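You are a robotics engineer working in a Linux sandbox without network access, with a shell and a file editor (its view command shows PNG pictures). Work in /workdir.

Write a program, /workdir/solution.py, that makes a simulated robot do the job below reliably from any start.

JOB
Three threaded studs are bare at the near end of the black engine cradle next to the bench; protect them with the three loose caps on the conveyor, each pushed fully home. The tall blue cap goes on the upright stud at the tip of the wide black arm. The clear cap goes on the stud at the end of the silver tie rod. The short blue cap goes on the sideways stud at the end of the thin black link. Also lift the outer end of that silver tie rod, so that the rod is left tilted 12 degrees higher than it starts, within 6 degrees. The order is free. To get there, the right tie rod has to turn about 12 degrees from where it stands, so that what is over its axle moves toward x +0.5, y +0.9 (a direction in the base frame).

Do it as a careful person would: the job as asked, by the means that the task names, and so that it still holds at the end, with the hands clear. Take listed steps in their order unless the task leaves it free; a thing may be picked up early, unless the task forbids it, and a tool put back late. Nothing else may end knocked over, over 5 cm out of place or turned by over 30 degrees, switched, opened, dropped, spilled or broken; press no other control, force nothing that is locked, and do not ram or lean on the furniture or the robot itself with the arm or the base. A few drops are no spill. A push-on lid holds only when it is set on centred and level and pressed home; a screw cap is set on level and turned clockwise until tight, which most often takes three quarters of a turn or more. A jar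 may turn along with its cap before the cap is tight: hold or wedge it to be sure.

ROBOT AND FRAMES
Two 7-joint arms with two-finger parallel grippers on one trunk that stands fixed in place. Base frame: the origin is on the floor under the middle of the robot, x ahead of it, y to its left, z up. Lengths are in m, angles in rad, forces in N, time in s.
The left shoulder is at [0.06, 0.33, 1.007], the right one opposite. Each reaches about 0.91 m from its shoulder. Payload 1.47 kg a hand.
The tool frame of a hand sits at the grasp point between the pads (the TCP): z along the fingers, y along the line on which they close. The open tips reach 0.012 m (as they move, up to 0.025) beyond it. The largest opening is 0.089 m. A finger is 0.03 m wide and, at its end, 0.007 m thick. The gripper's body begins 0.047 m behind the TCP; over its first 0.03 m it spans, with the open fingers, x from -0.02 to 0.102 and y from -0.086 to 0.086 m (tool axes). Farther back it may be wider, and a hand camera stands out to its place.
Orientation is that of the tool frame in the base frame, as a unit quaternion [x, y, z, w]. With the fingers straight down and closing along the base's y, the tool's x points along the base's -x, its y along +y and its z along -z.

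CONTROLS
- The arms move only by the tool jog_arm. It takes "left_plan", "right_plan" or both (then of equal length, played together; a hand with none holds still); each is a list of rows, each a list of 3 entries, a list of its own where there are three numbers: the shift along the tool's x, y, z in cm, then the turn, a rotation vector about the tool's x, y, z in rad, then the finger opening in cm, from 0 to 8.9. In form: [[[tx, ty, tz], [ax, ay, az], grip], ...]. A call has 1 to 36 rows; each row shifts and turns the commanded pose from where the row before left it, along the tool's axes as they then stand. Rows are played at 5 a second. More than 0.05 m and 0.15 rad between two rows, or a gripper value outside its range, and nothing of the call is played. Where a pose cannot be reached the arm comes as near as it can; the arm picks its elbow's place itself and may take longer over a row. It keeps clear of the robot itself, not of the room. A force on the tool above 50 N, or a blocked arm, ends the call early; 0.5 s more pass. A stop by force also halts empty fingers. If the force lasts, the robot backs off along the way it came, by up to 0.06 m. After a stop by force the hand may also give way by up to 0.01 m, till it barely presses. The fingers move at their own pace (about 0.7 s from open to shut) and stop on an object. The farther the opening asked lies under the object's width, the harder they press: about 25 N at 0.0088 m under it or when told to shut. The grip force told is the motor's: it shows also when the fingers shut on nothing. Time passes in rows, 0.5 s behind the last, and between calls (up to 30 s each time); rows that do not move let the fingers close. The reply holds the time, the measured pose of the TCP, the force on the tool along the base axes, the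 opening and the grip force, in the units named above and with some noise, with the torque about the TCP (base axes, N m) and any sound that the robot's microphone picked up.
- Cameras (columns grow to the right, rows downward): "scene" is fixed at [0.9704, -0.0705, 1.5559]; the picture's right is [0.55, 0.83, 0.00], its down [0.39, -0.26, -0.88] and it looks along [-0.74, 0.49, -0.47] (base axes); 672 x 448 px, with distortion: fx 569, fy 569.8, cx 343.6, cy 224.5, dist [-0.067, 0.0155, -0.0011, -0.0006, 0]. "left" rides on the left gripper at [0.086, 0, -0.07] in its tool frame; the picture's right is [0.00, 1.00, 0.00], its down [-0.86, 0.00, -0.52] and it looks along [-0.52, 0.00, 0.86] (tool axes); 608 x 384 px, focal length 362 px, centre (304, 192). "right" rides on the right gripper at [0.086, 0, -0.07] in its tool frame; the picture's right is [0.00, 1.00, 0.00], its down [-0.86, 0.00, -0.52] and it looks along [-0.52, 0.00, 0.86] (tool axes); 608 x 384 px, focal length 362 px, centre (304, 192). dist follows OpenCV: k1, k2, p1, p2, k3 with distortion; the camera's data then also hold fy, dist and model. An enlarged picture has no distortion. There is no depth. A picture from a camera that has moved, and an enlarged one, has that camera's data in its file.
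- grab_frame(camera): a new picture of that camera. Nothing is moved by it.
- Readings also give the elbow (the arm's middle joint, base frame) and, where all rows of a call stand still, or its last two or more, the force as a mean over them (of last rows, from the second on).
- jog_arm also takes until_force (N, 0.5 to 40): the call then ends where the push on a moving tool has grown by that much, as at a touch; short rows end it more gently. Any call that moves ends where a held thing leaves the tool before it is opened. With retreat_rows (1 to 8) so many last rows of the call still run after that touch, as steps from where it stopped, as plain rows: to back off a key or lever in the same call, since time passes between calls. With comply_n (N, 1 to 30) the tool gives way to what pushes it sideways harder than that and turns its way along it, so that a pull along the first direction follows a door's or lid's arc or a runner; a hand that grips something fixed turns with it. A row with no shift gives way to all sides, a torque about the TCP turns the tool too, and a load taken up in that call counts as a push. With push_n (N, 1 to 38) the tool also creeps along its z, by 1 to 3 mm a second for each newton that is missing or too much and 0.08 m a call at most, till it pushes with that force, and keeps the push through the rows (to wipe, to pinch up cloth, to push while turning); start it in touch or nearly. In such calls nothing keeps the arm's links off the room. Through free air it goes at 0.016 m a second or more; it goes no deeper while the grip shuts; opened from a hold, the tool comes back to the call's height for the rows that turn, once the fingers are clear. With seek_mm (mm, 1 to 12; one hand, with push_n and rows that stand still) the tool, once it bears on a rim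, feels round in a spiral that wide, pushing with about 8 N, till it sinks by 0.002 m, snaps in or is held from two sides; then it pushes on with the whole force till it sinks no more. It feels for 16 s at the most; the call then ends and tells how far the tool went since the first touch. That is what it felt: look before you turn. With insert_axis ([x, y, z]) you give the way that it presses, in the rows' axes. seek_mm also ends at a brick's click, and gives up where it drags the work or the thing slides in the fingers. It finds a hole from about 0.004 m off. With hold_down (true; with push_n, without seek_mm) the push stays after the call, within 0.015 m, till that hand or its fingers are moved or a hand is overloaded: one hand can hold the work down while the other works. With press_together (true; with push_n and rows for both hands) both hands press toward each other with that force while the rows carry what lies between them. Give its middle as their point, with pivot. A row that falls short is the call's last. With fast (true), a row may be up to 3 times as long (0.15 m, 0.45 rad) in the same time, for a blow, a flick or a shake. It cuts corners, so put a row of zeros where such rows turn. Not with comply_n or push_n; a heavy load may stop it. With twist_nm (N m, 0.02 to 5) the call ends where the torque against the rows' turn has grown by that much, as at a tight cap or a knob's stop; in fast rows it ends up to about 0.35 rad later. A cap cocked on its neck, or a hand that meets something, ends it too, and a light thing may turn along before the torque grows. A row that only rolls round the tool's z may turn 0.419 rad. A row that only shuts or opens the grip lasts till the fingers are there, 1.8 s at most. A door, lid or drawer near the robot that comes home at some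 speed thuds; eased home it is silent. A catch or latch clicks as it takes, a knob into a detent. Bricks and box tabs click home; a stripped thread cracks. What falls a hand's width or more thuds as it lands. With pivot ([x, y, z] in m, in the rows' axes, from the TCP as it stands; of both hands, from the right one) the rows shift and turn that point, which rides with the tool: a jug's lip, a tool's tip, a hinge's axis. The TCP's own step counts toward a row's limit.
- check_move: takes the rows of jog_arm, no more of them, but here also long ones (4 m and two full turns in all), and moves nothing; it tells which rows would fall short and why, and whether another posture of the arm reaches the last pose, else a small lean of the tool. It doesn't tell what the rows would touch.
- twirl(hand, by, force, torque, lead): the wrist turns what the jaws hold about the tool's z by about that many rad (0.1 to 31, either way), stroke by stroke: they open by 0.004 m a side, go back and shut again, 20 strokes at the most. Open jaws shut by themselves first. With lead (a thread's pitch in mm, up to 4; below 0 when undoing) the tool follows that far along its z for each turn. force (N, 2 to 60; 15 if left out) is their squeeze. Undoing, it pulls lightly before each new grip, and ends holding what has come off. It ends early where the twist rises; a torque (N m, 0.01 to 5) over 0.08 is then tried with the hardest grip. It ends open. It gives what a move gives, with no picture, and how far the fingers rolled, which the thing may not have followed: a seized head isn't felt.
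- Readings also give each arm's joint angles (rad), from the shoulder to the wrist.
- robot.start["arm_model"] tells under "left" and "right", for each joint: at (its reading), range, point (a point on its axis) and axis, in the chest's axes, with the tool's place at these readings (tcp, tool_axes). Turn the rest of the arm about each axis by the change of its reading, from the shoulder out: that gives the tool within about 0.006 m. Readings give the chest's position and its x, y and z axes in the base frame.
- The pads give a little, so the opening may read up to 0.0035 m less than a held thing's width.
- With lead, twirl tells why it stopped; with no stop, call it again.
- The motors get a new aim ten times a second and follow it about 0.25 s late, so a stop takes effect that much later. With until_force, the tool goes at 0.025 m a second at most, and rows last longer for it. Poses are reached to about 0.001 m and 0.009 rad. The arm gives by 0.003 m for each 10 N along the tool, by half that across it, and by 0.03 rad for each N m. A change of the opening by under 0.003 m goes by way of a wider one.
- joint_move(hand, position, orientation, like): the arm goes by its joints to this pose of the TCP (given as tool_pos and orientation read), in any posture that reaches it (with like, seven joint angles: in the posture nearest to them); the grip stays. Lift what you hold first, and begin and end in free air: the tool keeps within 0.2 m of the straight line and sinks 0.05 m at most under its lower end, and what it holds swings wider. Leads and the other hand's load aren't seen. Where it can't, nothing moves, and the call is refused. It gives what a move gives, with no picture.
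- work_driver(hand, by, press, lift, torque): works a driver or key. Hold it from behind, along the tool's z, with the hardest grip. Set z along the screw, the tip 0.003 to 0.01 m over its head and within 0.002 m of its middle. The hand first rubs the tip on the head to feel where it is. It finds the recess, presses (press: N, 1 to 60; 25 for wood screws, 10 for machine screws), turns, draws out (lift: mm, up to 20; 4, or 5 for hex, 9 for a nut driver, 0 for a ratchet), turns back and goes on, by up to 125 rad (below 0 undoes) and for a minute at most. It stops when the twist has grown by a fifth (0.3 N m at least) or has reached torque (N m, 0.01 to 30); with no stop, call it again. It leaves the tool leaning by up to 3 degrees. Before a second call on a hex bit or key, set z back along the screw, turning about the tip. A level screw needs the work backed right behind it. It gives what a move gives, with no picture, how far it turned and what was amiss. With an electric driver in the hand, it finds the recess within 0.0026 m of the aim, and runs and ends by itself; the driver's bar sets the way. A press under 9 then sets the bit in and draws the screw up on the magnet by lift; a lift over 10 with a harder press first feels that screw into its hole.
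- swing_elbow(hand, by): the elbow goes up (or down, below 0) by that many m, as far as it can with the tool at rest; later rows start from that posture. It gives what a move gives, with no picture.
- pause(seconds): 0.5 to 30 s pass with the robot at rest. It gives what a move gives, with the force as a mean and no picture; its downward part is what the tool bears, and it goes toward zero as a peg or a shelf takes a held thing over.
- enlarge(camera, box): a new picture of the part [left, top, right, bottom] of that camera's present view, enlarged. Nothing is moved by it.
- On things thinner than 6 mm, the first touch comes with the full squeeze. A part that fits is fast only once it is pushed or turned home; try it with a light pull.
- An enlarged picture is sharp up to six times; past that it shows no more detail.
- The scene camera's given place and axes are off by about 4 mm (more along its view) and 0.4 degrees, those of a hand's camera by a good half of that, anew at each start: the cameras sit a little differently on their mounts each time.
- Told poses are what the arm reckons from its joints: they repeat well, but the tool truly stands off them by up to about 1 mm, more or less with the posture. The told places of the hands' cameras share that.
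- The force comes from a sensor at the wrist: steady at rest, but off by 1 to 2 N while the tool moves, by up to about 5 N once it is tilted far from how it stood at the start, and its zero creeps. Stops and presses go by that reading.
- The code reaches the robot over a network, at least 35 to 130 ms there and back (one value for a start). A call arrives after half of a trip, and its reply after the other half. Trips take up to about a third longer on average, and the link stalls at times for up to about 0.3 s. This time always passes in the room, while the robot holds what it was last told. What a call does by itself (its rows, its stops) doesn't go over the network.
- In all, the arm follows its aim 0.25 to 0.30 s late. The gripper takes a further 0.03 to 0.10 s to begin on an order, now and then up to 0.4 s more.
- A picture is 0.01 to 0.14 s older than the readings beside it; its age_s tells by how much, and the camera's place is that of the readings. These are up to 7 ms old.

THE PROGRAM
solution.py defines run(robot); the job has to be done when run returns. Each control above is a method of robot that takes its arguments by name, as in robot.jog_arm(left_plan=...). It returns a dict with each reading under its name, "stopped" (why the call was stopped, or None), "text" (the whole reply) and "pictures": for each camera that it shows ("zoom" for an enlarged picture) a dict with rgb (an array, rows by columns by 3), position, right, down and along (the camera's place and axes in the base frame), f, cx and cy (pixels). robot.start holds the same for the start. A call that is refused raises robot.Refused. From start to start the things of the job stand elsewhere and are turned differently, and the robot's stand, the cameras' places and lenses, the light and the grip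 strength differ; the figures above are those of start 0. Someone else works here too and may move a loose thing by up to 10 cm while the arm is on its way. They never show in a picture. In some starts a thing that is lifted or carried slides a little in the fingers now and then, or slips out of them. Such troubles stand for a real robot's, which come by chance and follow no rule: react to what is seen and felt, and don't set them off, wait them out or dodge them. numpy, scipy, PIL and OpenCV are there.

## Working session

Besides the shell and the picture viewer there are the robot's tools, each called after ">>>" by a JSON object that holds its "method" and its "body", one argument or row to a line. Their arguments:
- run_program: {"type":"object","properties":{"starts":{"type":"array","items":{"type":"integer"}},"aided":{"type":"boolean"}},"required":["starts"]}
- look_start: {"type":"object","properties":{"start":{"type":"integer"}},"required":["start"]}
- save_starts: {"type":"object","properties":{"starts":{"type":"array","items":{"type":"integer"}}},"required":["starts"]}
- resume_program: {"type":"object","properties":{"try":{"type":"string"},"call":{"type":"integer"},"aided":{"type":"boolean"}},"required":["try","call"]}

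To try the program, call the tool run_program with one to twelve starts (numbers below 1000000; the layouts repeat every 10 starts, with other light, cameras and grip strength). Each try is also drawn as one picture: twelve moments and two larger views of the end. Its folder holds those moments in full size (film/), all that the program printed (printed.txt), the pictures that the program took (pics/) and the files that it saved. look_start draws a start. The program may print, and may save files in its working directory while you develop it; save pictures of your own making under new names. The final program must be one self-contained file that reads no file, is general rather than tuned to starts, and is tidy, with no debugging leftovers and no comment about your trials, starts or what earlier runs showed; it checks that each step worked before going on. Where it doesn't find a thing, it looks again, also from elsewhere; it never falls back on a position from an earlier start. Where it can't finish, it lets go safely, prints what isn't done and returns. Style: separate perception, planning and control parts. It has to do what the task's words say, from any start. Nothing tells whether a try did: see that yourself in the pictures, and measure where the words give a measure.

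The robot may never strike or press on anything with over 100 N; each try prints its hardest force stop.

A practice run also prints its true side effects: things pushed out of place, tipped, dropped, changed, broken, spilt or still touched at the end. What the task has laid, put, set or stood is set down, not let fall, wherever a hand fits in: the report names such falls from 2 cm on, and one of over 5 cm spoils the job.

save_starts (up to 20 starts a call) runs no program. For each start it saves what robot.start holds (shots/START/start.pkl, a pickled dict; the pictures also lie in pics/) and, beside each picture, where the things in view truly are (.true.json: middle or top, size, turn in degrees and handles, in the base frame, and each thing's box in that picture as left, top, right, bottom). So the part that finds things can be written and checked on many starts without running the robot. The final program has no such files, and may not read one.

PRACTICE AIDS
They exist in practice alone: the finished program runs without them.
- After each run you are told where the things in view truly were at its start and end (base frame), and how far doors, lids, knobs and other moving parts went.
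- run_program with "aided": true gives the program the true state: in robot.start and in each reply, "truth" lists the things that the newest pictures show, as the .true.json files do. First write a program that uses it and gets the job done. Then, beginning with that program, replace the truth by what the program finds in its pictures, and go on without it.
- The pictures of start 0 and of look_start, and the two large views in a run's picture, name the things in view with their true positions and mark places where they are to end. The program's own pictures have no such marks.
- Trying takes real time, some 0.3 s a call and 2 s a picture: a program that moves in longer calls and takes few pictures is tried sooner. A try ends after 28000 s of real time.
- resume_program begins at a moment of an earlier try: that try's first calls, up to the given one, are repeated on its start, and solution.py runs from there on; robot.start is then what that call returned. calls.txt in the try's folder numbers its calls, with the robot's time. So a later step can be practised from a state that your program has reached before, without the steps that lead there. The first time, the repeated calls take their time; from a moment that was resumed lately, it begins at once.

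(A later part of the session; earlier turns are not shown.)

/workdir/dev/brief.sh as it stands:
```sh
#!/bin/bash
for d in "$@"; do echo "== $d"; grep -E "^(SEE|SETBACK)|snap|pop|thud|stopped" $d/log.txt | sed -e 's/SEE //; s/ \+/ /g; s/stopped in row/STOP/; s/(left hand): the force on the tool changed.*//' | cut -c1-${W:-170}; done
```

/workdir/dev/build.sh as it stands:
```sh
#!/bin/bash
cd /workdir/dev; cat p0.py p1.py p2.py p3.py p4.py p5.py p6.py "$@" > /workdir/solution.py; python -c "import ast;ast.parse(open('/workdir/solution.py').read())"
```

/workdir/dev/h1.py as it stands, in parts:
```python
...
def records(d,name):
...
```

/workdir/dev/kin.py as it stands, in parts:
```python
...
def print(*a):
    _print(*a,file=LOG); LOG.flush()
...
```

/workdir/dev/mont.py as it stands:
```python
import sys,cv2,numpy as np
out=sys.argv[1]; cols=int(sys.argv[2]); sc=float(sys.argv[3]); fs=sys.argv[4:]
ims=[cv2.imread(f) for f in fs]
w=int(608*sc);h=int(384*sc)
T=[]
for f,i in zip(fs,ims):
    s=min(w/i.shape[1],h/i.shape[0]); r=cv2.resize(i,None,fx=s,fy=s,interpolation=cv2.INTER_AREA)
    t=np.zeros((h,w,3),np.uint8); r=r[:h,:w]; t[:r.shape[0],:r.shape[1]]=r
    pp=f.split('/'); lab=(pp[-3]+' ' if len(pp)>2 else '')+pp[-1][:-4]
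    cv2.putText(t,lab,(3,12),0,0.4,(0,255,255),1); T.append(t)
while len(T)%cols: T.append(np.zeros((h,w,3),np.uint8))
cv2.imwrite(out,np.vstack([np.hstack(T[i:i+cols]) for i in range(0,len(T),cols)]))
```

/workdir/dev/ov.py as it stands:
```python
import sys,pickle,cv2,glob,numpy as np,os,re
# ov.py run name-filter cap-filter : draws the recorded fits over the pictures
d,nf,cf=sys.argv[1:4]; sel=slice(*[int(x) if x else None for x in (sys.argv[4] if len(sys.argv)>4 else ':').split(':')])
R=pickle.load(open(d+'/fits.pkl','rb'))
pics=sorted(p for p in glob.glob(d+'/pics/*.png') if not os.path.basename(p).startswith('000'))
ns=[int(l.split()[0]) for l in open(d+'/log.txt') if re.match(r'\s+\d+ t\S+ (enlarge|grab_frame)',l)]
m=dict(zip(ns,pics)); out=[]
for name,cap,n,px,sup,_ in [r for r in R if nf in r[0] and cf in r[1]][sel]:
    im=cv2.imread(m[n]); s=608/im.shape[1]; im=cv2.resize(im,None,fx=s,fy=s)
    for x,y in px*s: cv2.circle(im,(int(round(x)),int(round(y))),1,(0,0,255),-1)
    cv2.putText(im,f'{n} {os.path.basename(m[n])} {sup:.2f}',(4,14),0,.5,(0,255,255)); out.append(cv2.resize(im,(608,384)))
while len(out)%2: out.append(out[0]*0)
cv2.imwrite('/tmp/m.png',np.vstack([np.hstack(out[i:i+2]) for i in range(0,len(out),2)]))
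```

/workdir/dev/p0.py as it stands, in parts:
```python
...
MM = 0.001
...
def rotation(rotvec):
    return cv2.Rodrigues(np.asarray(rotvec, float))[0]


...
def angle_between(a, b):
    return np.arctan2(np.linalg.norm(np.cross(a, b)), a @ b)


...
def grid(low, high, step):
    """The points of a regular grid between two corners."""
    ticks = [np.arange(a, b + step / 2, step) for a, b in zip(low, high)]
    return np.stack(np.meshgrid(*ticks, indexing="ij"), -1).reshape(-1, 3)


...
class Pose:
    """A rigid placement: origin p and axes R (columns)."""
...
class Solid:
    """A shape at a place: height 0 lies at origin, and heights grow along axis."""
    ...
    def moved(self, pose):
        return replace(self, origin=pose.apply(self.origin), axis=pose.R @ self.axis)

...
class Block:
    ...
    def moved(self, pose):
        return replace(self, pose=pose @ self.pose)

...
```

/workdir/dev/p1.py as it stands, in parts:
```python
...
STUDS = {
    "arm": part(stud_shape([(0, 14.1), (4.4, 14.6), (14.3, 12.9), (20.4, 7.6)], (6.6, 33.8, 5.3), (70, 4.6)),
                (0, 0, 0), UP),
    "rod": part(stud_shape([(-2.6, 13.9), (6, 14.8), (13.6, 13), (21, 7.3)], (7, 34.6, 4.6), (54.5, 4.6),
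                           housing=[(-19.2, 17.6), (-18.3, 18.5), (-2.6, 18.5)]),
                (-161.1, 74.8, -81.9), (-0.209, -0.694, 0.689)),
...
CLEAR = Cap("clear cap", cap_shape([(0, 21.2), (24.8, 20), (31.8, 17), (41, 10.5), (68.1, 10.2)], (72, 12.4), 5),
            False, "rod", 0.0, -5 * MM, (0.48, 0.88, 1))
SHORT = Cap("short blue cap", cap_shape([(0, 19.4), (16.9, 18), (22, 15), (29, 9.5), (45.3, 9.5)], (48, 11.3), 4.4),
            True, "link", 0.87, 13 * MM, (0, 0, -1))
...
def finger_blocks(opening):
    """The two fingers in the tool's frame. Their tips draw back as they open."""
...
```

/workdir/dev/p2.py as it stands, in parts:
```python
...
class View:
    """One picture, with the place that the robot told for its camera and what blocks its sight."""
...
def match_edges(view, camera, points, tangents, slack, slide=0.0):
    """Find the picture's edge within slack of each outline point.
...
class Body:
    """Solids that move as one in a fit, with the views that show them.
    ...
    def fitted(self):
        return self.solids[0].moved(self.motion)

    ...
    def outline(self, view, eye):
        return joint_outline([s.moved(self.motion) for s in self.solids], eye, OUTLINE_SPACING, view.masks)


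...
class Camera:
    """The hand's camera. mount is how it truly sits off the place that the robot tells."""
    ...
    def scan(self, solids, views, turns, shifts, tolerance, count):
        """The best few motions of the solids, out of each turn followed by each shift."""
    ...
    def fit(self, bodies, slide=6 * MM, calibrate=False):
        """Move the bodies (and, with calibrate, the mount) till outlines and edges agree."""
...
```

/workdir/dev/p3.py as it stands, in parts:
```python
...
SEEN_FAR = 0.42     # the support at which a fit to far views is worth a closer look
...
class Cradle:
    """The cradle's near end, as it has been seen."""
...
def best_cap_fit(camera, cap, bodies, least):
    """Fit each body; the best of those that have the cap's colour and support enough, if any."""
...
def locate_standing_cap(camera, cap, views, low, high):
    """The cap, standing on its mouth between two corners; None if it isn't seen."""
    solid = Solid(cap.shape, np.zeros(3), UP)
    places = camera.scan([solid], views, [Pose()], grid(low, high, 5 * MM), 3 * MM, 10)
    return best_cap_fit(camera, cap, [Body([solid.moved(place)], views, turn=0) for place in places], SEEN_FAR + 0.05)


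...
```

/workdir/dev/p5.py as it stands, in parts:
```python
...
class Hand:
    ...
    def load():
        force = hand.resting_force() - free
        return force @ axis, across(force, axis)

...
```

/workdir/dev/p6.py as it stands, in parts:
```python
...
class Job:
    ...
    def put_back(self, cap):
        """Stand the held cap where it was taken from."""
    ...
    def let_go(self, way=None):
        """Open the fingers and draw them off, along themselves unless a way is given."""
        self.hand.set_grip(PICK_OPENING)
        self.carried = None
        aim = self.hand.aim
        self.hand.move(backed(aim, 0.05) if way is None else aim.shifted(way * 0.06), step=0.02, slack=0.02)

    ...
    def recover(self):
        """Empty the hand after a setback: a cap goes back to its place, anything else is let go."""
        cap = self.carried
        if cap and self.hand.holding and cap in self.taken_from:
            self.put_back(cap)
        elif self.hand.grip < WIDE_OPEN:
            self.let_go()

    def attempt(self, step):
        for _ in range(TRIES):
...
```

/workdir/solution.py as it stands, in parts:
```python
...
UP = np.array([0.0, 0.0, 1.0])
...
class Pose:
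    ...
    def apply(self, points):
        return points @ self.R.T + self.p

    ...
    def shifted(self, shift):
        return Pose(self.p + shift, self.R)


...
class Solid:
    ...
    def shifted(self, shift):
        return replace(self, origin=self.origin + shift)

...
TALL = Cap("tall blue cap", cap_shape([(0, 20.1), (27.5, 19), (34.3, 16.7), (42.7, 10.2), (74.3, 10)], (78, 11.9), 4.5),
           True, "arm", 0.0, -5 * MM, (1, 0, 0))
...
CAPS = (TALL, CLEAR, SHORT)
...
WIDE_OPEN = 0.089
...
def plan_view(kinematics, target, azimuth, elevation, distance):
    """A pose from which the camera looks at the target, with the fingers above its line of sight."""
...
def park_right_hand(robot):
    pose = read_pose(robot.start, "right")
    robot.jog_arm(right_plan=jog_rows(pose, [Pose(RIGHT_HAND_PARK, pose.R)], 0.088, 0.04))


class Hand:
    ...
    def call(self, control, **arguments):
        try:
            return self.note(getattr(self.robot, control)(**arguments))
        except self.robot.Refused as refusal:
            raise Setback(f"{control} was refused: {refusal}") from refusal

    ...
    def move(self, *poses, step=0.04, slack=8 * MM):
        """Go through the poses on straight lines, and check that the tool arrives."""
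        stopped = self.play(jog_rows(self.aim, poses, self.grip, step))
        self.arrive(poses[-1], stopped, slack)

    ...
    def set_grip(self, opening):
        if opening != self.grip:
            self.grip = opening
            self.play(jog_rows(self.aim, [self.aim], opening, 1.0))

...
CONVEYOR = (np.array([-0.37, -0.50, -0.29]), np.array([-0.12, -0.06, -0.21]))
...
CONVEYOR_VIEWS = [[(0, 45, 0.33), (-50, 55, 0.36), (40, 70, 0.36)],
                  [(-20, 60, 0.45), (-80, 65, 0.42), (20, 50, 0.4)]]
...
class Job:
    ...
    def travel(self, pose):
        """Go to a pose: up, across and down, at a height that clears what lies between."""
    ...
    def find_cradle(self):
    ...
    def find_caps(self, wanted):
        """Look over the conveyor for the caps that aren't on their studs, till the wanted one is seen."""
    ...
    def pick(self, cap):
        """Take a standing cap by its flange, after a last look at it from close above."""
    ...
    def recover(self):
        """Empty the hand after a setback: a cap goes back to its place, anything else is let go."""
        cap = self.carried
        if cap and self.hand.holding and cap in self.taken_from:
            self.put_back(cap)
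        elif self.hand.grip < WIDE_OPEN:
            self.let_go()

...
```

```bash
cd /workdir; for s in 112 113; do awk '/JOB cap_stud short/{f=1} /JOB inspect/{f=0} f' runs/019_start$s/log.txt | sed -e 's/ \+/ /g; s/stopped in row.*changed/STOP/; s/\b[tb]\[[-0-9.,]*\][0-9]*//g' | cut -c1-150 | sed -n '10,42p'; echo; done
```

```text
 128 t200.8 pause0 [0.3272 0.4116 0.8713] F [-0.3 0. -0.1] w 0.0497 12.3 s[0.327,0.42,0.799]0  
 129 t203.0 jog_a5u [0.3276 0.4117 0.831 ] F [-0.1 0.1 0. ] w 0.0497 12.3 s[0.327,0.42,0.799]0  
 130 t204.2 jog_a1 [0.3276 0.4116 0.8309] F [-0.3 0.1 -0.2] w 0.0207 12.3 s[0.328,0.42,0.799]0  
 131 t205.7 jog_a4 [0.3271 0.4117 0.8913] F [-0.5 0.1 -0.1] w 0.0207 12.3 s[0.327,0.42,0.859]0  
JOB line_up short blue cap
 132 t205.7 enlarge 
SEE measure_held_cap short blue cap [-0.0378 0.0007 0.0454] [ 0.763 -0.005 -0.647] sup [0.87, 0.87, 0.86, 0.87, 0.55, 0.86, 0.69, 0.69, 0.68, 0.86, 0.
 133 t208.6 jog_a8 [0.3273 0.4119 1.1968] F [ 0.2 0.6 -0.3] w 0.0207 12.3 s[0.327,0.42,1.165]0  
 134 t213.6 joint0 [0.2699 0.5701 1.197 ] F [ 0. 0.2 -0.4] w 0.0196 [-0.8 -1. 0.2 2.4 -0.5 1.1 -2.2] 12.3 s[0.273,0.602,1.195]93  
 135 t216.2 jog_a6 [0.2707 0.5703 0.9828] F [-0.3 0.2 0.1] w 0.0191 12.3 s[0.273,0.603,0.98]90  
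 136 t216.2 enlarge 
SEE measure_held_cap short blue cap [-0.0367 0.0006 0.0445] [ 0.664 0.007 -0.747] sup [0.65, 0.52, 0.59, 0.84, 0.82, 0.85, 0.7, 0.62, 0.85, 0.84, 0.78
 137 t217.9 jog_a2 [0.2707 0.5724 0.9741] F [ 0.3 0.2 -0.4] w 0.0191 12.3 s[0.273,0.604,0.976]98  
 138 t218.9 pause0 [0.2709 0.5724 0.9741] F [-0.1 0.2 -0.1] w 0.0191 12.3 s[0.273,0.604,0.976]98  
 139 t222.6 jog_a15u [0.2752 0.6397 0.9847] F [ 0. 3.3 -0.5] w 0.0191 snap STOP 12.3 s[0.278,0.672,0.987]99  
 140 t223.7 pause0 [0.2752 0.6397 0.9847] F [ 0.1 3.1 -0.3] w 0.0191 12.3 s[0.278,0.672,0.987]99  
JOB let_go
 141 t225.6 jog_a1 [0.2754 0.6386 0.9837] F [-0.4 0.2 -0.3] w 0.0504 12.2 s[0.278,0.672,0.987]99  
 142 t226.8 jog_a3 [0.2721 0.5965 1.0116] F [0. 0.1 0.5] w 0.0504 12.2 s[0.278,0.672,0.987]99  

 128 t199.3 pause0 [0.3278 0.4111 0.8722] F [-0.5 1.3 -0.2] w 0.0495 12.3 s[0.327,0.42,0.799]0  
 129 t201.5 jog_a5u [0.3277 0.4112 0.8322] F [-0.5 1.2 -0.1] w 0.0495 12.3 s[0.327,0.42,0.799]0  
 130 t202.7 jog_a1 [0.3276 0.4113 0.8325] F [-0.8 1.5 0.2] w 0.0208 12.3 s[0.327,0.42,0.799]1  
 131 t204.1 jog_a3 [0.3274 0.4119 0.892 ] F [-0.6 1.3 -0.4] w 0.0208 12.3 s[0.327,0.421,0.859]1  
JOB line_up short blue cap
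 132 t204.1 enlarge 
SEE measure_held_cap short blue cap [-0.0374 0.0004 0.0441] [ 0.767 0.004 -0.642] sup [0.81, 0.54, 0.8, 0.82, 0.67, 0.83, 0.67, 0.69, 0.67, 0.82, 0.82
 133 t207.2 jog_a8 [0.3279 0.4117 1.198 ] F [-0.6 1.2 -0.2] w 0.0205 12.3 s[0.328,0.42,1.165]1  
 134 t212.2 joint0 [0.2708 0.5707 1.1976] F [-0.5 1.3 -0.3] w 0.0191 [-0.8 -1. 0.2 2.4 -0.5 1.1 -2.2] 12.3 s[0.273,0.604,1.195]95  
 135 t214.0 jog_a6 [0.2696 0.5711 0.9822] F [-0.6 1.2 -0.3] w 0.0191 12.3 s[0.272,0.604,0.979]91  
 136 t214.0 enlarge 
SEE measure_held_cap short blue cap [-0.0364 -0.0012 0.0445] [ 0.678 0.024 -0.734] sup [0.63, 0.75, 0.6, 0.74, 0.6, 0.77, 0.66, 0.65, 0.63, 0.74, 0.71
 137 t216.0 jog_a1 [0.2695 0.5713 0.976 ] F [-0.6 1.2 -0.3] w 0.0191 12.3 s[0.271,0.605,0.977]98  
 138 t216.0 enlarge 
SEE measure_held_cap short blue cap [-0.0356 -0.0004 0.0433] [ 0.688 0.009 -0.726] sup [0.84, 0.84, 0.74, 0.7, 0.71, 0.77, 0.68, 0.69, 0.63, 0.77, 0.8
 139 t217.6 jog_a1 [0.2691 0.5732 0.9764] F [-0.6 1.2 -0.1] w 0.0191 12.3 s[0.271,0.607,0.977]98  
 140 t218.4 jog_a1 [0.2703 0.5729 0.9765] F [-0.6 1.2 -0.3] w 0.0191 12.3 s[0.272,0.606,0.977]98  
 141 t219.4 pause0 [0.2702 0.5729 0.9764] F [-0.6 1.2 -0.4] w 0.0191 12.3 s[0.272,0.606,0.977]98  
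 142 t223.1 jog_a15u [0.2754 0.6387 0.9855] F [-1. 3.4 -1.7] w 0.0191 snap STOP 12.2 s[0.277,0.672,0.987]99  
 143 t224.2 pause0 [0.2754 0.6387 0.9855] F [-1.4 3.5 -1.5] w 0.0191 12.2 s[0.277,0.672,0.987]99  
JOB let_go
 144 t225.4 jog_a1 [0.2754 0.6376 0.9867] F [-0.5 1.3 -0.3] w 0.0505 12.2 s[0.277,0.672,0.987]99  
 145 t226.6 jog_a3 [0.2725 0.5961 1.015 ] F [-0.4 1.3 0. ] w 0.0505 12.2 s[0.277,0.672,0.987]99  
```

```bash
cd /workdir; cp solution.py dev/sol_019.py; cat > dev/x4.py <<'EOF'
def run(robot):
    import random
    park_right_hand(robot); job=Job(robot); hand=job.hand
    job.find_cradle(); job.find_caps(TALL)
    for cap in CAPS:
        try:
            job.pick(cap)
        except Setback as e:
            print(cap.name,e); job.recover(); continue
        h=random.choice([0.02,0.04,0.06,0.12])
        hand.move(hand.aim.shifted(UP*(h-0.06)))
        up=hand.aim.shifted(UP*0.06)
        hand.grip=0.03
        hand.move(up,step=0.015)
        r=hand.call('pause',seconds=2.0); job.carried=None
        print(cap.name,h,r.get('heard'))
        job.travel(up.shifted(UP*0.05))
    middle = job.cradle.pose.apply(np.mean(CONVEYOR, 0) + [0.0, 0.05, 0.035])
    V=[]; T={}
    for stations in CONVEYOR_VIEWS:
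        for s in stations:
            pose=plan_view(job.kinematics,middle,job.cradle.heading+np.radians(s[0]),np.radians(s[1]),s[2])
            hand.set_grip(WIDE_OPEN); job.travel(pose)
            r=hand.call('grab_frame',camera='left'); V.append((r['pictures']['left'],hand.pose.p,hand.pose.R))
            T.update({t['name']:t for t in r['truth'] if 'cap' in t['name']})
    for t in T.values(): print(t['name'],t['centre'],t.get('tilt'))
    _pickle.dump((V,T,job.cradle.pose.p,job.cradle.pose.R,job.camera.mount.p,job.camera.mount.R),open('views.pkl','wb'))
EOF
dev/build.sh dbg.py x4.py
```

```text
(no output)
```

>>> {"method": "run_program", "body": {
  "starts": [0,1,2,6],
  "aided": true
}}

```text
start 0: the program ran to its end; ended at 164 s after 109 calls; force stops 0; side effects: none; picture: runs/020_start0/film.png
truly, at the start (base frame, m): right ball joint stud middle [0.575, 0.533, 1.043], turned to -0.0 degrees (shut -180.0, open 180.0); right tie rod stud middle [0.411, 0.598, 0.954], turned to 0.0 degrees (shut -180.0, open 180.0); right link stud middle [0.278, 0.683, 0.989], turned to 0.0 degrees (shut -180.0, open 180.0); right tie rod middle [0.443, 0.674, 0.98], turned to -0.1 degrees (shut 0.0, open 20.0)
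truly, at the end (base frame, m): right ball joint stud middle [0.575, 0.533, 1.043], turned to -0.0 degrees (shut -180.0, open 180.0); right tie rod stud middle [0.411, 0.598, 0.954], turned to 0.0 degrees (shut -180.0, open 180.0); right link stud middle [0.278, 0.683, 0.989], turned to 0.0 degrees (shut -180.0, open 180.0); right tie rod middle [0.443, 0.674, 0.98], turned to -0.1 degrees (shut 0.0, open 20.0); tie rod cap middle [0.329, 0.321, 0.811], turned -89.0 degrees; short link cap middle [0.327, 0.42, 0.799], turned -90.0 degrees; ball joint cap middle [0.327, 0.221, 0.814], turned -90.0 degrees; right stabiliser link middle [0.398, 0.704, 1.046], turned to -0.0 degrees (shut 0.0, open 70.0); right control arm middle [0.564, 0.725, 1.018], turned to -0.1 degrees (shut 0.0, open 14.0)
truly, parts that move: right ball joint stud turns from -180 (shut) to 180 (open) degrees: -0 at the start, -0 to -0 on the way, -0 at the end; right tie rod stud turns from -180 (shut) to 180 (open) degrees: 0 at the start, 0 to 0 on the way, 0 at the end; right link stud turns from -180 (shut) to 180 (open) degrees: 0 at the start, 0 to 0 on the way, 0 at the end; right tie rod turns from 0 (shut) to 20 (open) degrees: -0.1 at the start, -0.1 to -0.1 on the way, -0.1 at the end; right stabiliser link turns from 0 (shut) to 70 (open) degrees: -0 at the start, -0 to -0 on the way, -0 at the end; right control arm turns from 0 (shut) to 14 (open) degrees: -0.1 at the start, -0.1 to -0.1 on the way, -0.1 at the end
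tall blue cap 0.04 None
clear cap 0.12 None
short blue cap the hand met something on its way
tie rod cap [0.329, 0.321, 0.811] 0
ball joint cap [0.327, 0.221, 0.814] 0
short link cap [0.327, 0.42, 0.799] 0

start 1: the program ran to its end; ended at 167 s after 109 calls; force stops 0; side effects: right tie cap tipped; right tie cap on the floor; picture: runs/020_start1/film.png
truly, at the start (base frame, m): right ball joint stud middle [0.575, 0.533, 1.043], turned to -0.0 degrees (shut -180.0, open 180.0); right tie rod stud middle [0.411, 0.598, 0.954], turned to 0.0 degrees (shut -180.0, open 180.0); right link stud middle [0.278, 0.683, 0.989], turned to 0.0 degrees (shut -180.0, open 180.0); right tie rod middle [0.443, 0.674, 0.98], turned to -0.1 degrees (shut 0.0, open 20.0); right stabiliser link middle [0.398, 0.704, 1.046], turned to -0.0 degrees (shut 0.0, open 70.0); right control arm middle [0.564, 0.725, 1.018], turned to -0.1 degrees (shut 0.0, open 14.0)
truly, at the end (base frame, m): right ball joint stud middle [0.575, 0.533, 1.043], turned to -0.0 degrees (shut -180.0, open 180.0); right tie rod stud middle [0.411, 0.598, 0.954], turned to 0.0 degrees (shut -180.0, open 180.0); right link stud middle [0.278, 0.683, 0.989], turned to 0.0 degrees (shut -180.0, open 180.0); right tie rod middle [0.443, 0.674, 0.98], turned to -0.1 degrees (shut 0.0, open 20.0); short link cap middle [0.323, 0.419, 0.799], turned -89.0 degrees; ball joint cap middle [0.327, 0.221, 0.814], turned -90.0 degrees; right stabiliser link middle [0.398, 0.704, 1.046], turned to -0.0 degrees (shut 0.0, open 70.0); right control arm middle [0.564, 0.725, 1.018], turned to -0.1 degrees (shut 0.0, open 14.0)
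truly, parts that move: right ball joint stud turns from -180 (shut) to 180 (open) degrees: -0 at the start, -0 to -0 on the way, -0 at the end; right tie rod stud turns from -180 (shut) to 180 (open) degrees: 0 at the start, 0 to 0 on the way, 0 at the end; right link stud turns from -180 (shut) to 180 (open) degrees: 0 at the start, 0 to 0 on the way, 0 at the end; right tie rod turns from 0 (shut) to 20 (open) degrees: -0.1 at the start, -0.1 to -0.1 on the way, -0.1 at the end; right stabiliser link turns from 0 (shut) to 70 (open) degrees: -0 at the start, -0 to -0 on the way, -0 at the end; right control arm turns from 0 (shut) to 14 (open) degrees: -0.1 at the start, -0.1 to -0.1 on the way, -0.1 at the end
tall blue cap 0.02 None
clear cap 0.12 None
short blue cap 0.02 None
ball joint cap [0.327, 0.221, 0.814] 0
short link cap [0.323, 0.419, 0.799] 0

start 2: the program ran to its end; ended at 163 s after 107 calls; force stops 0; side effects: none; picture: runs/020_start2/film.png
truly, at the start (base frame, m): right ball joint stud middle [0.575, 0.533, 1.043], turned to -0.0 degrees (shut -180.0, open 180.0); right tie rod stud middle [0.411, 0.598, 0.954], turned to 0.0 degrees (shut -180.0, open 180.0); right link stud middle [0.278, 0.683, 0.989], turned to 0.0 degrees (shut -180.0, open 180.0); right tie rod middle [0.443, 0.674, 0.98], turned to -0.1 degrees (shut 0.0, open 20.0); sheet clip lever middle [-0.003, 0.674, 1.341], turned to -0.0 degrees (shut 0.0, open 20.0); right stabiliser link middle [0.398, 0.704, 1.046], turned to -0.0 degrees (shut 0.0, open 70.0); right control arm middle [0.564, 0.725, 1.018], turned to -0.1 degrees (shut 0.0, open 14.0)
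truly, at the end (base frame, m): right ball joint stud middle [0.575, 0.533, 1.043], turned to -0.0 degrees (shut -180.0, open 180.0); right tie rod stud middle [0.411, 0.598, 0.954], turned to 0.0 degrees (shut -180.0, open 180.0); right link stud middle [0.278, 0.683, 0.989], turned to 0.0 degrees (shut -180.0, open 180.0); right tie rod middle [0.443, 0.674, 0.98], turned to -0.1 degrees (shut 0.0, open 20.0); tie rod cap middle [0.342, 0.281, 0.814], turned -28.0 degrees; short link cap middle [0.332, 0.42, 0.799], turned -90.0 degrees; ball joint cap middle [0.327, 0.22, 0.814], turned -108.0 degrees; right stabiliser link middle [0.398, 0.704, 1.046], turned to -0.0 degrees (shut 0.0, open 70.0); right control arm middle [0.564, 0.725, 1.018], turned to -0.1 degrees (shut 0.0, open 14.0)
truly, parts that move: right ball joint stud turns from -180 (shut) to 180 (open) degrees: -0 at the start, -0 to -0 on the way, -0 at the end; right tie rod stud turns from -180 (shut) to 180 (open) degrees: 0 at the start, 0 to 0 on the way, 0 at the end; right link stud turns from -180 (shut) to 180 (open) degrees: 0 at the start, 0 to 0 on the way, 0 at the end; right tie rod turns from 0 (shut) to 20 (open) degrees: -0.1 at the start, -0.1 to -0.1 on the way, -0.1 at the end; sheet clip lever turns from 0 (shut) to 20 (open) degrees: -0 at the start, -0 to -0 on the way, -0 at the end; right stabiliser link turns from 0 (shut) to 70 (open) degrees: -0 at the start, -0 to -0 on the way, -0 at the end; right control arm turns from 0 (shut) to 14 (open) degrees: -0.1 at the start, -0.1 to -0.1 on the way, -0.1 at the end
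tall blue cap 0.06 None
clear cap 0.12 None
short blue cap 0.02 None
tie rod cap [0.342, 0.281, 0.814] 9
ball joint cap [0.327, 0.22, 0.814] 0
short link cap [0.332, 0.42, 0.799] 0

start 6: the program ran to its end; ended at 165 s after 106 calls; force stops 0; side effects: right link cap tipped; right tie cap on the floor; right link cap on the floor; right tie cap was dropped, not set down; right link cap was dropped, not set down; picture: runs/020_start6/film.png
truly, at the start (base frame, m): right ball joint stud middle [0.575, 0.483, 1.043], turned to -0.0 degrees (shut -180.0, open 180.0); right tie rod stud middle [0.411, 0.548, 0.954], turned to 0.0 degrees (shut -180.0, open 180.0); right link stud middle [0.278, 0.633, 0.989], turned to 0.0 degrees (shut -180.0, open 180.0); right tie rod middle [0.443, 0.624, 0.98], turned to -0.1 degrees (shut 0.0, open 20.0); right stabiliser link middle [0.398, 0.654, 1.046], turned to -0.0 degrees (shut 0.0, open 70.0); right control arm middle [0.564, 0.675, 1.018], turned to -0.1 degrees (shut 0.0, open 14.0)
truly, at the end (base frame, m): right ball joint stud middle [0.575, 0.483, 1.043], turned to -0.0 degrees (shut -180.0, open 180.0); right tie rod stud middle [0.411, 0.548, 0.954], turned to 0.0 degrees (shut -180.0, open 180.0); right tie rod middle [0.443, 0.624, 0.98], turned to -0.1 degrees (shut 0.0, open 20.0); ball joint cap middle [0.327, 0.17, 0.814], turned -90.0 degrees; right stabiliser link middle [0.398, 0.654, 1.046], turned to -0.0 degrees (shut 0.0, open 70.0); right control arm middle [0.564, 0.675, 1.018], turned to -0.1 degrees (shut 0.0, open 14.0)
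truly, parts that move: right ball joint stud turns from -180 (shut) to 180 (open) degrees: -0 at the start, -0 to -0 on the way, -0 at the end; right tie rod stud turns from -180 (shut) to 180 (open) degrees: 0 at the start, 0 to 0 on the way, 0 at the end; right link stud turns from -180 (shut) to 180 (open) degrees: 0 at the start, 0 to 0 on the way, 0 at the end; right tie rod turns from 0 (shut) to 20 (open) degrees: -0.1 at the start, -0.1 to -0.1 on the way, -0.1 at the end; right stabiliser link turns from 0 (shut) to 70 (open) degrees: -0 at the start, -0 to -0 on the way, -0 at the end; right control arm turns from 0 (shut) to 14 (open) degrees: -0.1 at the start, -0.1 to -0.1 on the way, -0.1 at the end
tall blue cap 0.02 None
clear cap 0.12 None
short blue cap 0.12 None
ball joint cap [0.327, 0.17, 0.814] 0
```

```bash
cd /workdir; awk '/JOB pick short/{f=1} /SETBACK pick/{f=0} f' runs/020_start0/log.txt | sed -e 's/ \+/ /g; s/stopped in row.*changed/STOP/' | cut -c1-200 | tail -9;  awk '/JOB pick short/{f=1} f' runs/020_start1/log.txt | sed -e 's/ \+/ /g; s/stopped in row.*changed/STOP/' | cut -c1-200 | sed -n 7,12p; python dev/mont.py /tmp/m.png 2 1 $(ls runs/020_start2/pics/*left.png | tail -6 | head -4)
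```

```text
 85 t137.6 jog_a5u [0.3282 0.4167 0.8359] F [-1.4 -0.4 1.8] w 0.05 STOP -0.1 s[0.327,0.42,0.799]0 t[0.329,0.321,0.811]0 b[0.327,0.221,0.814]0
 86 t138.7 pause0 [0.3281 0.4168 0.8361] F [-1.1 -0.4 0.4] w 0.05 -0.1 s[0.327,0.42,0.799]0 t[0.329,0.321,0.811]0 b[0.327,0.221,0.814]0
 87 t139.7 jog_a1u [0.3282 0.4165 0.8357] F [-1.2 -0.4 1.6] w 0.05 STOP -0.1 s[0.327,0.42,0.799]0 t[0.329,0.321,0.811]0 b[0.327,0.221,0.814]0
 88 t141.0 pause0 [0.3282 0.4166 0.8361] F [-0.9 -0.7 0.3] w 0.05 -0.1 s[0.327,0.42,0.799]0 t[0.329,0.321,0.811]0 b[0.327,0.221,0.814]0
 89 t142.1 jog_a1u [0.3285 0.4163 0.8356] F [-0.7 -0.7 1.5] w 0.05 STOP -0.1 s[0.327,0.42,0.799]0 t[0.329,0.321,0.811]0 b[0.327,0.221,0.814]0
 90 t143.1 pause0 [0.3284 0.4164 0.8357] F [-0.7 -1.1 1.2] w 0.05 -0.1 s[0.327,0.42,0.799]0 t[0.329,0.321,0.811]0 b[0.327,0.221,0.814]0
 91 t144.2 jog_a1u [0.3279 0.4165 0.8358] F [-1.3 -0.6 2.2] w 0.05 STOP -0.1 s[0.327,0.42,0.799]0 t[0.329,0.321,0.811]0 b[0.327,0.221,0.814]0
 92 t145.3 pause0 [0.3281 0.4164 0.8358] F [-1.2 -0.3 1.1] w 0.05 -0.1 s[0.327,0.42,0.799]0 t[0.329,0.321,0.811]0 b[0.327,0.221,0.814]0
SETBACK grasp the hand met something on its way
 83 t135.6 jog_a2 [0.3264 0.4108 0.8719] F [-0.4 0.9 0.8] w 0.0497 -0.1 s[0.327,0.42,0.799]0 b[0.327,0.221,0.814]0
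JOB grasp short blue cap 
 84 t136.6 pause0 [0.3264 0.4109 0.8721] F [-0.5 1. 1. ] w 0.0497 -0.1 s[0.327,0.42,0.799]0 b[0.327,0.221,0.814]0
 85 t138.8 jog_a5u [0.3263 0.411 0.8324] F [-0.7 1.2 0.7] w 0.0497 -0.1 s[0.327,0.42,0.799]0 b[0.327,0.221,0.814]0
 86 t140.1 jog_a1 [0.3263 0.411 0.8325] F [-0.4 0.8 0.8] w 0.0206 -0.1 s[0.326,0.42,0.799]1 b[0.327,0.221,0.814]0
 87 t141.3 jog_a3 [0.326 0.4107 0.8923] F [-0.3 1.1 0.7] w 0.0206 -0.1 s[0.326,0.42,0.859]1 b[0.327,0.221,0.814]0
```

View /tmp/m.png

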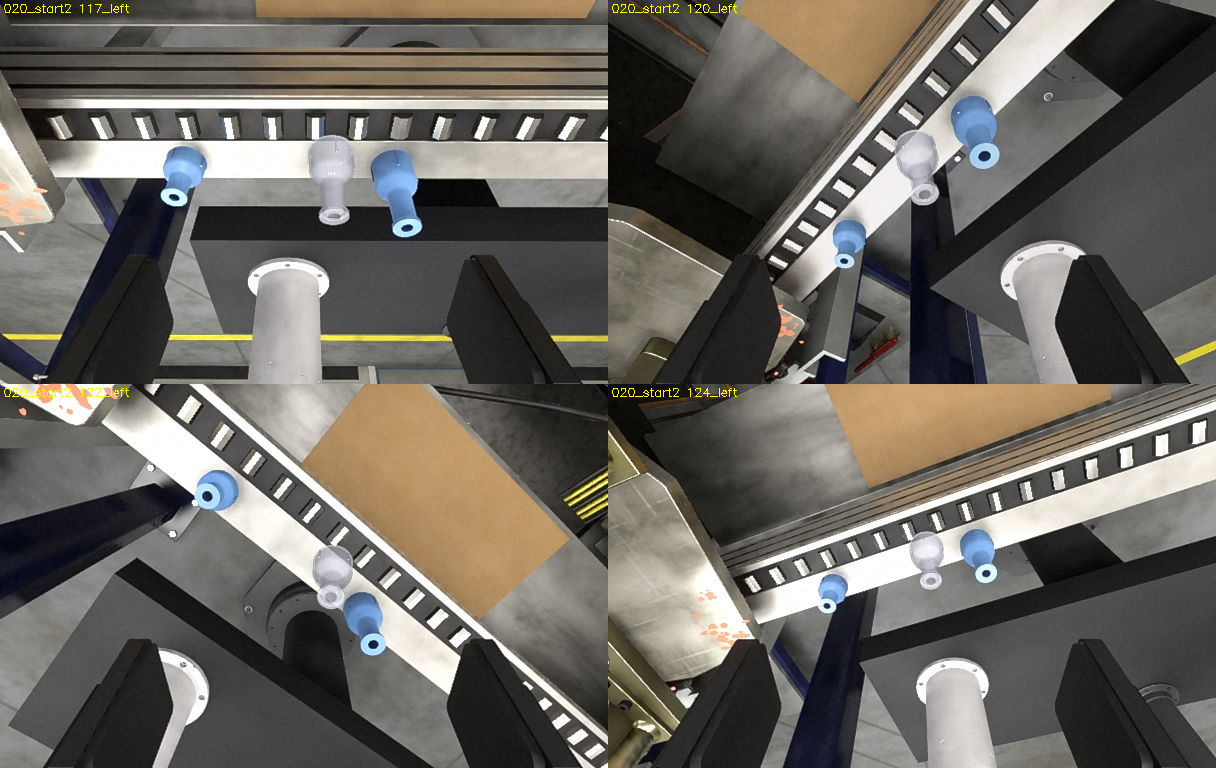

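```bash
cd /workdir; python - <<'EOF'
def sub(f,a,b):
    s=open(f).read(); assert s.count(a)==1,(f,a,s.count(a)); open(f,'w').write(s.replace(a,b))
sub('dev/p3.py','''    """The cap, standing on its mouth between two corners; None if it isn't seen."""
    solid = Solid(cap.shape, np.zeros(3), UP)
    places = camera.scan([solid], views, [Pose()], grid(low, high, 5 * MM), 3 * MM, 10)
    return best_cap_fit(camera, cap, [Body([solid.moved(place)], views, turn=0) for place in places], SEEN_FAR + 0.05)
''','''    """The cap, standing on its mouth between two corners, upright or aslant; None if it isn't seen."""
    solid = Solid(cap.shape, np.zeros(3), UP)
    places = camera.scan([solid], views, [Pose()], grid(low, high, 5 * MM), 3 * MM, 10)
    bodies = [Body([solid.moved(place)], views, turn=np.radians(6)) for place in places]
    found = best_cap_fit(camera, cap, bodies, SEEN_FAR + 0.05)
    if found is None or angle_between(found.axis, UP) > np.radians(4):
        return found
    return Solid(cap.shape, found.centre - UP * cap.shape.middle, UP)
''')
sub('dev/p6.py','''        cap = self.carried
        if cap and self.hand.holding and cap in self.taken_from:
            self.put_back(cap)
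        elif self.hand.grip < WIDE_OPEN:
            self.let_go()
''','''        cap = self.carried
        if cap and self.hand.holding and cap in self.taken_from:
            self.put_back(cap)
        elif self.hand.grip < WIDE_OPEN:
            self.let_go()
        self.loose = {}
''')
EOF
cat > dev/a6.py <<'EOF'
exec(open('/workdir/dev/h1.py').read())
N={'ball joint cap':TALL,'tie rod cap':CLEAR,'short link cap':SHORT}
for d in sorted(glob.glob('/workdir/runs/020_*')):
    V,T,p,R,mp,mR=pickle.load(open(d+'/views.pkl','rb')); cam=Camera(); cam.mount=Pose(mp,mR)
    corners=Pose(p,R).apply(grid(*CONVEYOR,0.04))
    for k in (0,3):
        views=[View(pic,[b.moved(Pose(tp,tR)) for b in finger_blocks(.089)]) for pic,tp,tR in V[k:k+3]]; o=[]
        for n,cap in N.items():
            s=locate_standing_cap(cam,cap,views,corners.min(0),corners.max(0))
            o.append(f"{cap.name[:4]} "+('None' if s is None else f"{((s.centre-T[n]['centre'])*1000).round(1) if n in T else 'FALSE'+str(s.centre)} {np.degrees(angle_between(s.axis,UP)):.0f}")+(f"/{T[n]['tilt']}" if n in T else '/gone'))
        print(d[-6:],k,*o)
EOF
python dev/a6.py
```

```text
start0 0 tall [ 1.5  0.5 -6.9] 0/0 clea [ 1.9 -0.1 -6.4] 0/0 shor [ 1.3 -0.2 -7. ] 0/0
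start0 3 tall [ 1.4 -0.8 -7. ] 0/0 clea [ 1.1 -0.9 -7.4] 0/0 shor [ 0.5 -1.1 -8.7] 0/0
start1 0 tall [-0.5 -0.2  0.9] 0/0 clea None/gone shor [-0.7 -1.1  0.5] 0/0
start1 3 tall [-0.7  0.1  2. ] 0/0 clea None/gone shor [-1.  -1.2  0.6] 0/0
start2 0 tall [-1.   0.9  0.1] 0/0 clea [-4.2  0.4 -0.9] 0/9 shor [-1.6  0.4  0.3] 0/0
start2 3 tall [-0.9  1.2  1.1] 0/0 clea [3.7 1.4 6.1] 0/9 shor [-1.9  0.4  0.1] 0/0
start6 0 tall [-1.2  0.5  1.8] 0/0 clea None/gone shor FALSE[0.3262 0.1708 0.8316] 0/gone
start6 3 tall [-0.9  1.   3.3] 0/0 clea None/gone shor FALSE[0.3265 0.1709 0.8322] 0/gone
```

```bash
cd /workdir; for r in 020_start0 014_start0 020_start1 020_start6; do grep -E "measure_cradle|mount|locate_standing|confirm" runs/$r/log.txt | sed -e 's/ \+/ /g; s/sup .*//' | cut -c1-210 | head -6; echo; done; cat runs/020_start0/pics/$(ls runs/020_start0/pics | grep left.json | tail -1)
```

```text
SEE measure_cradle [0.5771 0.5308 1.022 ] -0.22 [0.5771 0.5308 1.022 ] [-0.003 0.001 1. ] [0.4148 0.6082 0.9391] [-0.21 -0.694 0.689] [0.2804 0.6966 0.984 ] [-0.076 -0.986 -0.149] 
 mount [-3.7994 -2.4367 5.2968] [ 0.0591 -0.0298 -0.0136]
SEE locate_standing_cap tall blue cap [0.3288 0.2206 0.768 ] [-0. 0. 1.] 
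SEE locate_standing_cap clear cap [0.3291 0.3201 0.7688] [0. 0. 1.] 
SEE locate_standing_cap short blue cap [0.3284 0.4199 0.7681] [0. 0. 1.] 
SEE confirm_cap tall blue cap [0.3284 0.2205 0.7686] [-0. 0. 1.] 

SEE measure_cradle [0.5759 0.5333 1.0272] 0.08 [0.5759 0.5333 1.0272] [-0.002 -0.004 1. ] [0.415 0.6082 0.9451] [-0.212 -0.694 0.688] [0.2802 0.6965 0.9907] [-0.077 -0.986 -0.149] 
 mount [-2.784 0.6053 -0.157 ] [-0.0671 -0.151 -0.0106]
SEE locate_standing_cap tall blue cap [0.3286 0.2199 0.7745] [0. 0. 1.] 
SEE locate_standing_cap clear cap [0.3284 0.3195 0.7746] [0. 0. 1.] 
SEE locate_standing_cap short blue cap [0.3277 0.4197 0.7739] [0. 0. 1.] 
SEE confirm_cap tall blue cap [0.328 0.2202 0.7747] [0. 0. 1.] 

SEE measure_cradle [0.5749 0.5333 1.0268] 0.03 [0.5749 0.5333 1.0268] [ 0.002 -0.007 1. ] [0.4138 0.608 0.9453] [-0.212 -0.693 0.689] [0.2793 0.6968 0.991 ] [-0.077 -0.986 -0.15 ] 
 mount [0.3346 0.3888 0.3498] [-0.0201 -0.1051 -0.0514]
SEE locate_standing_cap tall blue cap [0.3264 0.2203 0.7754] [0. 0. 1.] 
SEE locate_standing_cap clear cap [0.3264 0.3197 0.7753] [0. 0. 1.] 
SEE locate_standing_cap short blue cap [0.3267 0.4195 0.7758] [0. 0. 1.] 
SEE confirm_cap tall blue cap [0.3267 0.2205 0.7745] [0. 0. 1.] 

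SEE measure_cradle [0.5742 0.4835 1.028 ] 0.12 [0.5742 0.4835 1.028 ] [ 0.001 -0.005 1. ] [0.4136 0.5578 0.9461] [-0.208 -0.694 0.689] [0.2786 0.6464 0.9916] [-0.077 -0.986 -0.148] 
 mount [-0.96 -1.5149 1.5546] [ 0.0028 -0.0339 -0.004 ]
SEE locate_standing_cap tall blue cap [0.3264 0.1701 0.7764] [0. 0. 1.] 
SEE locate_standing_cap clear cap [0.326 0.2695 0.7761] [0. 0. 1.] 
SEE locate_standing_cap short blue cap [0.3262 0.3693 0.7771] [0. 0. 1.] 
SEE confirm_cap tall blue cap [0.3262 0.1703 0.7757] [0. 0. 1.] 

{"position": [0.5735, 0.3898, 1.1138], "right": [0.3385, -0.9409, 0.0057], "down": [-0.722, -0.2559, 0.6428], "along": [-0.6034, -0.2218, -0.766], "f": 361.8, "cx": 304.0, "cy": 192.0, "age_s": 0.023}
```

```bash
cd /workdir; cat dev/a3.py; grep -E "locate_cradle|measure_cradle" runs/020_start0/log.txt | sed -e 's/ \+/ /g' | cut -c1-400; python dev/ov.py runs/020_start0 measure_cradle '' :6
```

```text
exec(open('/workdir/dev/h1.py').read())
T=np.array([[.575,.533,1.027],[.414,.607,.945],[.279,.696,.991]])
data={}
for d in ['104','101','108','9']:
    V=[r[2] for r in records('/workdir/runs/016_start'+d,'measure_cradle')]; assert len(V)==13; data[d]=V
A,R,L=[0,1],[5,6,7],[9,10,11]
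sets={'old':(A,R,L),'+a80':(A+[2],R,L),'+a105':(A+[3],R,L),'+a105+a85':(A+[3,4],R,L),'+a105+r95':(A+[3],R+[8],L),'all':(A+[2,3,4],R+[8],L+[12])}
for sp in (1.5,2.5):
  MOUNT_SPREAD[:3]=sp*MM
  for nm,s in sets.items():
    row=[]
    for d,V in data.items():
        cam=Camera(); c=measure_cradle(cam,Cradle(Pose(T[0]+[.001,-.001,.002])),dict(zip(STUDS,([V[i] for i in x] for x in s))))
        e=(np.array([x.origin for x in c.studs.values()])-T)*1000
        row.append(' '.join(f'{x:4.1f}' for x in e.mean(0))+' ('+' '.join(f'{x:4.1f}' for x in e[:,2])+')')
    print(sp,nm.ljust(10),' | '.join(row))
SEE locate_cradle [0.5698 0.5319 1.0211] -0.27 [0.5698 0.5319 1.0211] [ 0. -0. 1.] [0.4091 0.6075 0.9392] [-0.212 -0.693 0.689] [0.2751 0.6969 0.9847] [-0.082 -0.985 -0.151] sup [0.57, 0.49, 0.56, 0.53] 7.9s
SEE measure_cradle [0.5771 0.5308 1.022 ] -0.22 [0.5771 0.5308 1.022 ] [-0.003 0.001 1. ] [0.4148 0.6082 0.9391] [-0.21 -0.694 0.689] [0.2804 0.6966 0.984 ] [-0.076 -0.986 -0.149] sup [0.81, 0.84, 0.79] lift 0.0 0.6s
```

View /tmp/m.png

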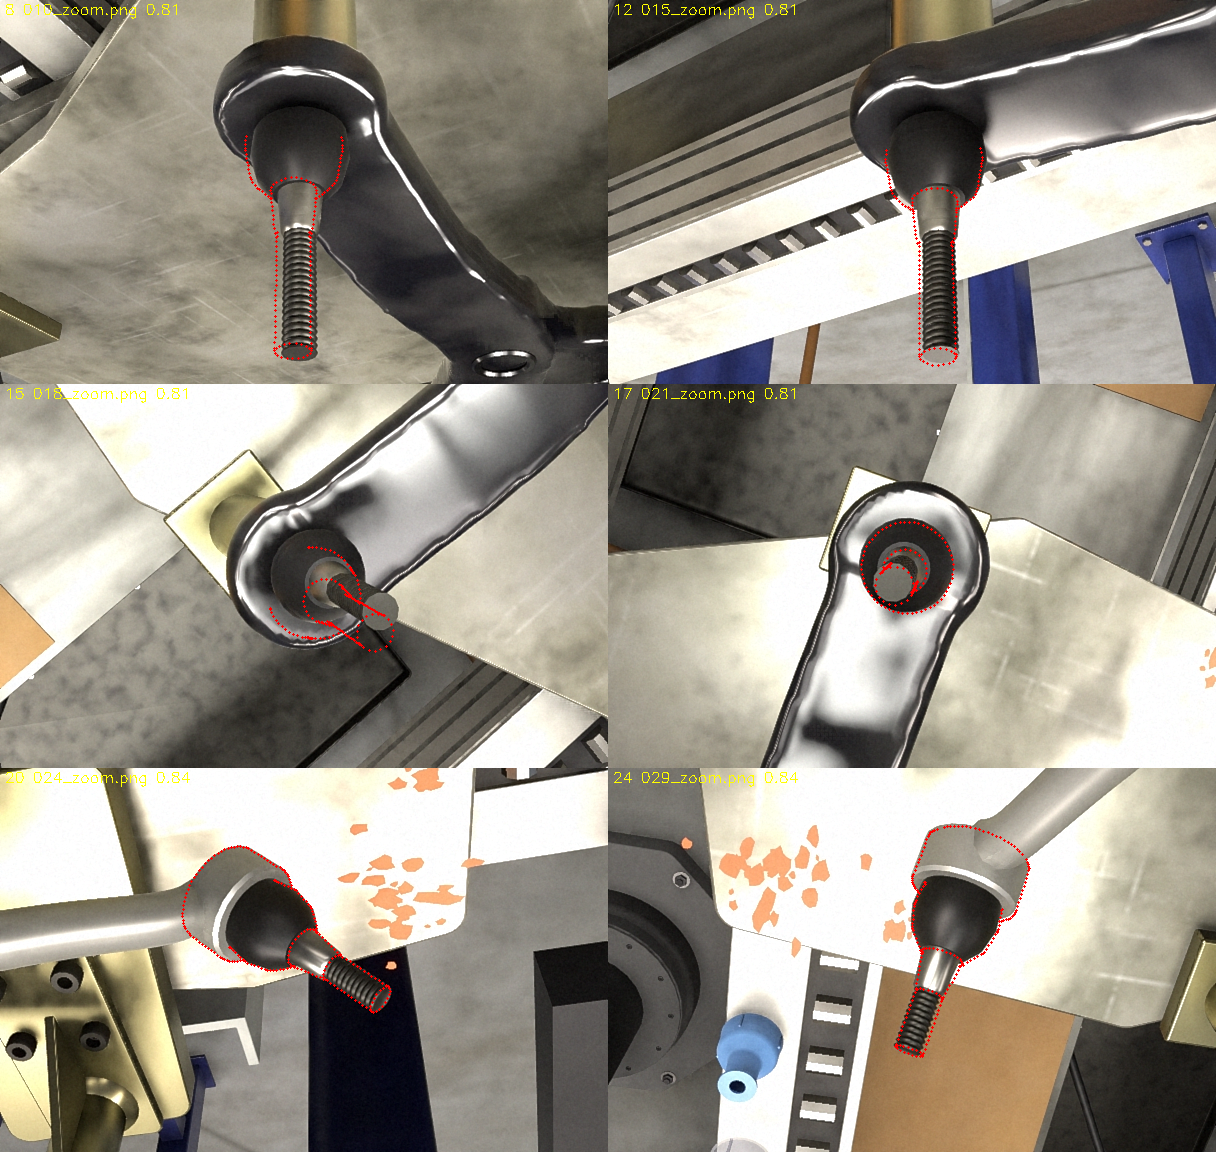

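```bash
cd /workdir; cat > dev/a7.py <<'EOF'
exec(open('/workdir/dev/h1.py').read())
T0=np.array([[.575,.533,1.027],[.414,.607,.945],[.279,.696,.991]])
def nums(s): return [np.array(x.split(),float) for x in re.findall(r'\[([-\d. ]+)\]',s)]
def load(d):
    V=[r[2] for r in records(d,'measure_cradle')][:10]
    l=next(l for l in open(d+'/log.txt') if 'locate_cradle' in l); p=nums(l)[0]; h=float(l.split(']')[1].split()[0])
    return dict(zip(STUDS,(V[:4],V[4:7],V[7:10]))),Pose(p,rotation(UP*np.radians(h))),T0+[0,-.05*(d[-1] in '67'),0]
if __name__=='__main__':
  for d in sorted(glob.glob('/workdir/runs/019_*')+glob.glob('/workdir/runs/020_*')):
    views,pose,T=load(d); cam=Camera()
    bodies=[Body([s],views[n]) for n,s in Cradle(pose).studs.items()]
    cam.fit(bodies,slide=12*MM,calibrate=True)
    e=(np.array([b.fitted.origin for b in bodies])-T)*1000
    plain=[match_edges(v,cam.pose(v),*b.outline(v,cam.pose(v).p),0.8*MM).support for b in bodies for v in b.views]
    print(d[-8:],e.mean(0).round(1),' '.join(f'{x.support*100:.0f}' for b in bodies for x in b.edges),'|',' '.join(f'{x*100:.0f}' for x in plain))
EOF
python dev/a7.py
```

```text
start103 [1.  0.2 0.3] 96 90 87 92 85 84 85 72 77 76 | 94 90 87 92 85 83 84 71 78 74
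start104 [-0.4  0.7  0.3] 96 93 91 92 86 86 86 72 78 78 | 93 93 88 86 84 86 84 71 79 76
start106 [ 0.4 -0.6 -0.9] 95 92 89 89 85 86 85 72 79 79 | 89 88 88 87 85 83 83 73 77 75
start110 [ 0.1 -0.3  0.5] 96 94 94 92 86 88 86 79 81 80 | 95 93 94 91 86 85 80 77 78 77
start111 [-0.   0.4 -0.6] 95 90 88 90 86 85 83 71 81 80 | 67 88 86 88 85 85 82 71 80 80
start112 [-0.2  1.5 -0.4] 94 88 90 92 84 84 84 71 75 79 | 93 87 89 90 83 83 84 71 75 79
start113 [1.2 0.5 0.5] 96 94 88 91 86 86 82 73 81 82 | 93 92 88 88 87 86 82 73 80 80
start114 [-1.  -0.2 -0.4] 95 93 87 89 85 86 83 70 80 78 | 85 90 84 86 84 85 84 69 79 76
start115 [0.9 0.5 0.1] 96 93 87 89 86 87 86 71 82 78 | 73 93 79 82 85 85 85 72 81 79
start117 [0.8 0.7 0.8] 94 87 88 93 82 83 81 70 77 79 | 93 82 85 93 82 82 80 69 74 76
0_start0 [ 1.4 -0.1 -6. ] 91 92 53 87 87 86 79 74 82 79 | 49 45 52 60 84 54 66 71 81 78
0_start1 [-0.   0.7  0.1] 95 89 88 92 85 85 85 71 79 78 | 93 88 87 90 83 81 82 70 78 77
0_start2 [-0.3  0.8  0.2] 97 91 90 86 86 87 84 73 79 81 | 92 76 87 80 84 86 83 72 78 80
0_start6 [-0.5  0.5  0.9] 96 87 91 92 85 85 82 69 77 81 | 94 86 89 89 84 85 82 68 75 75
```

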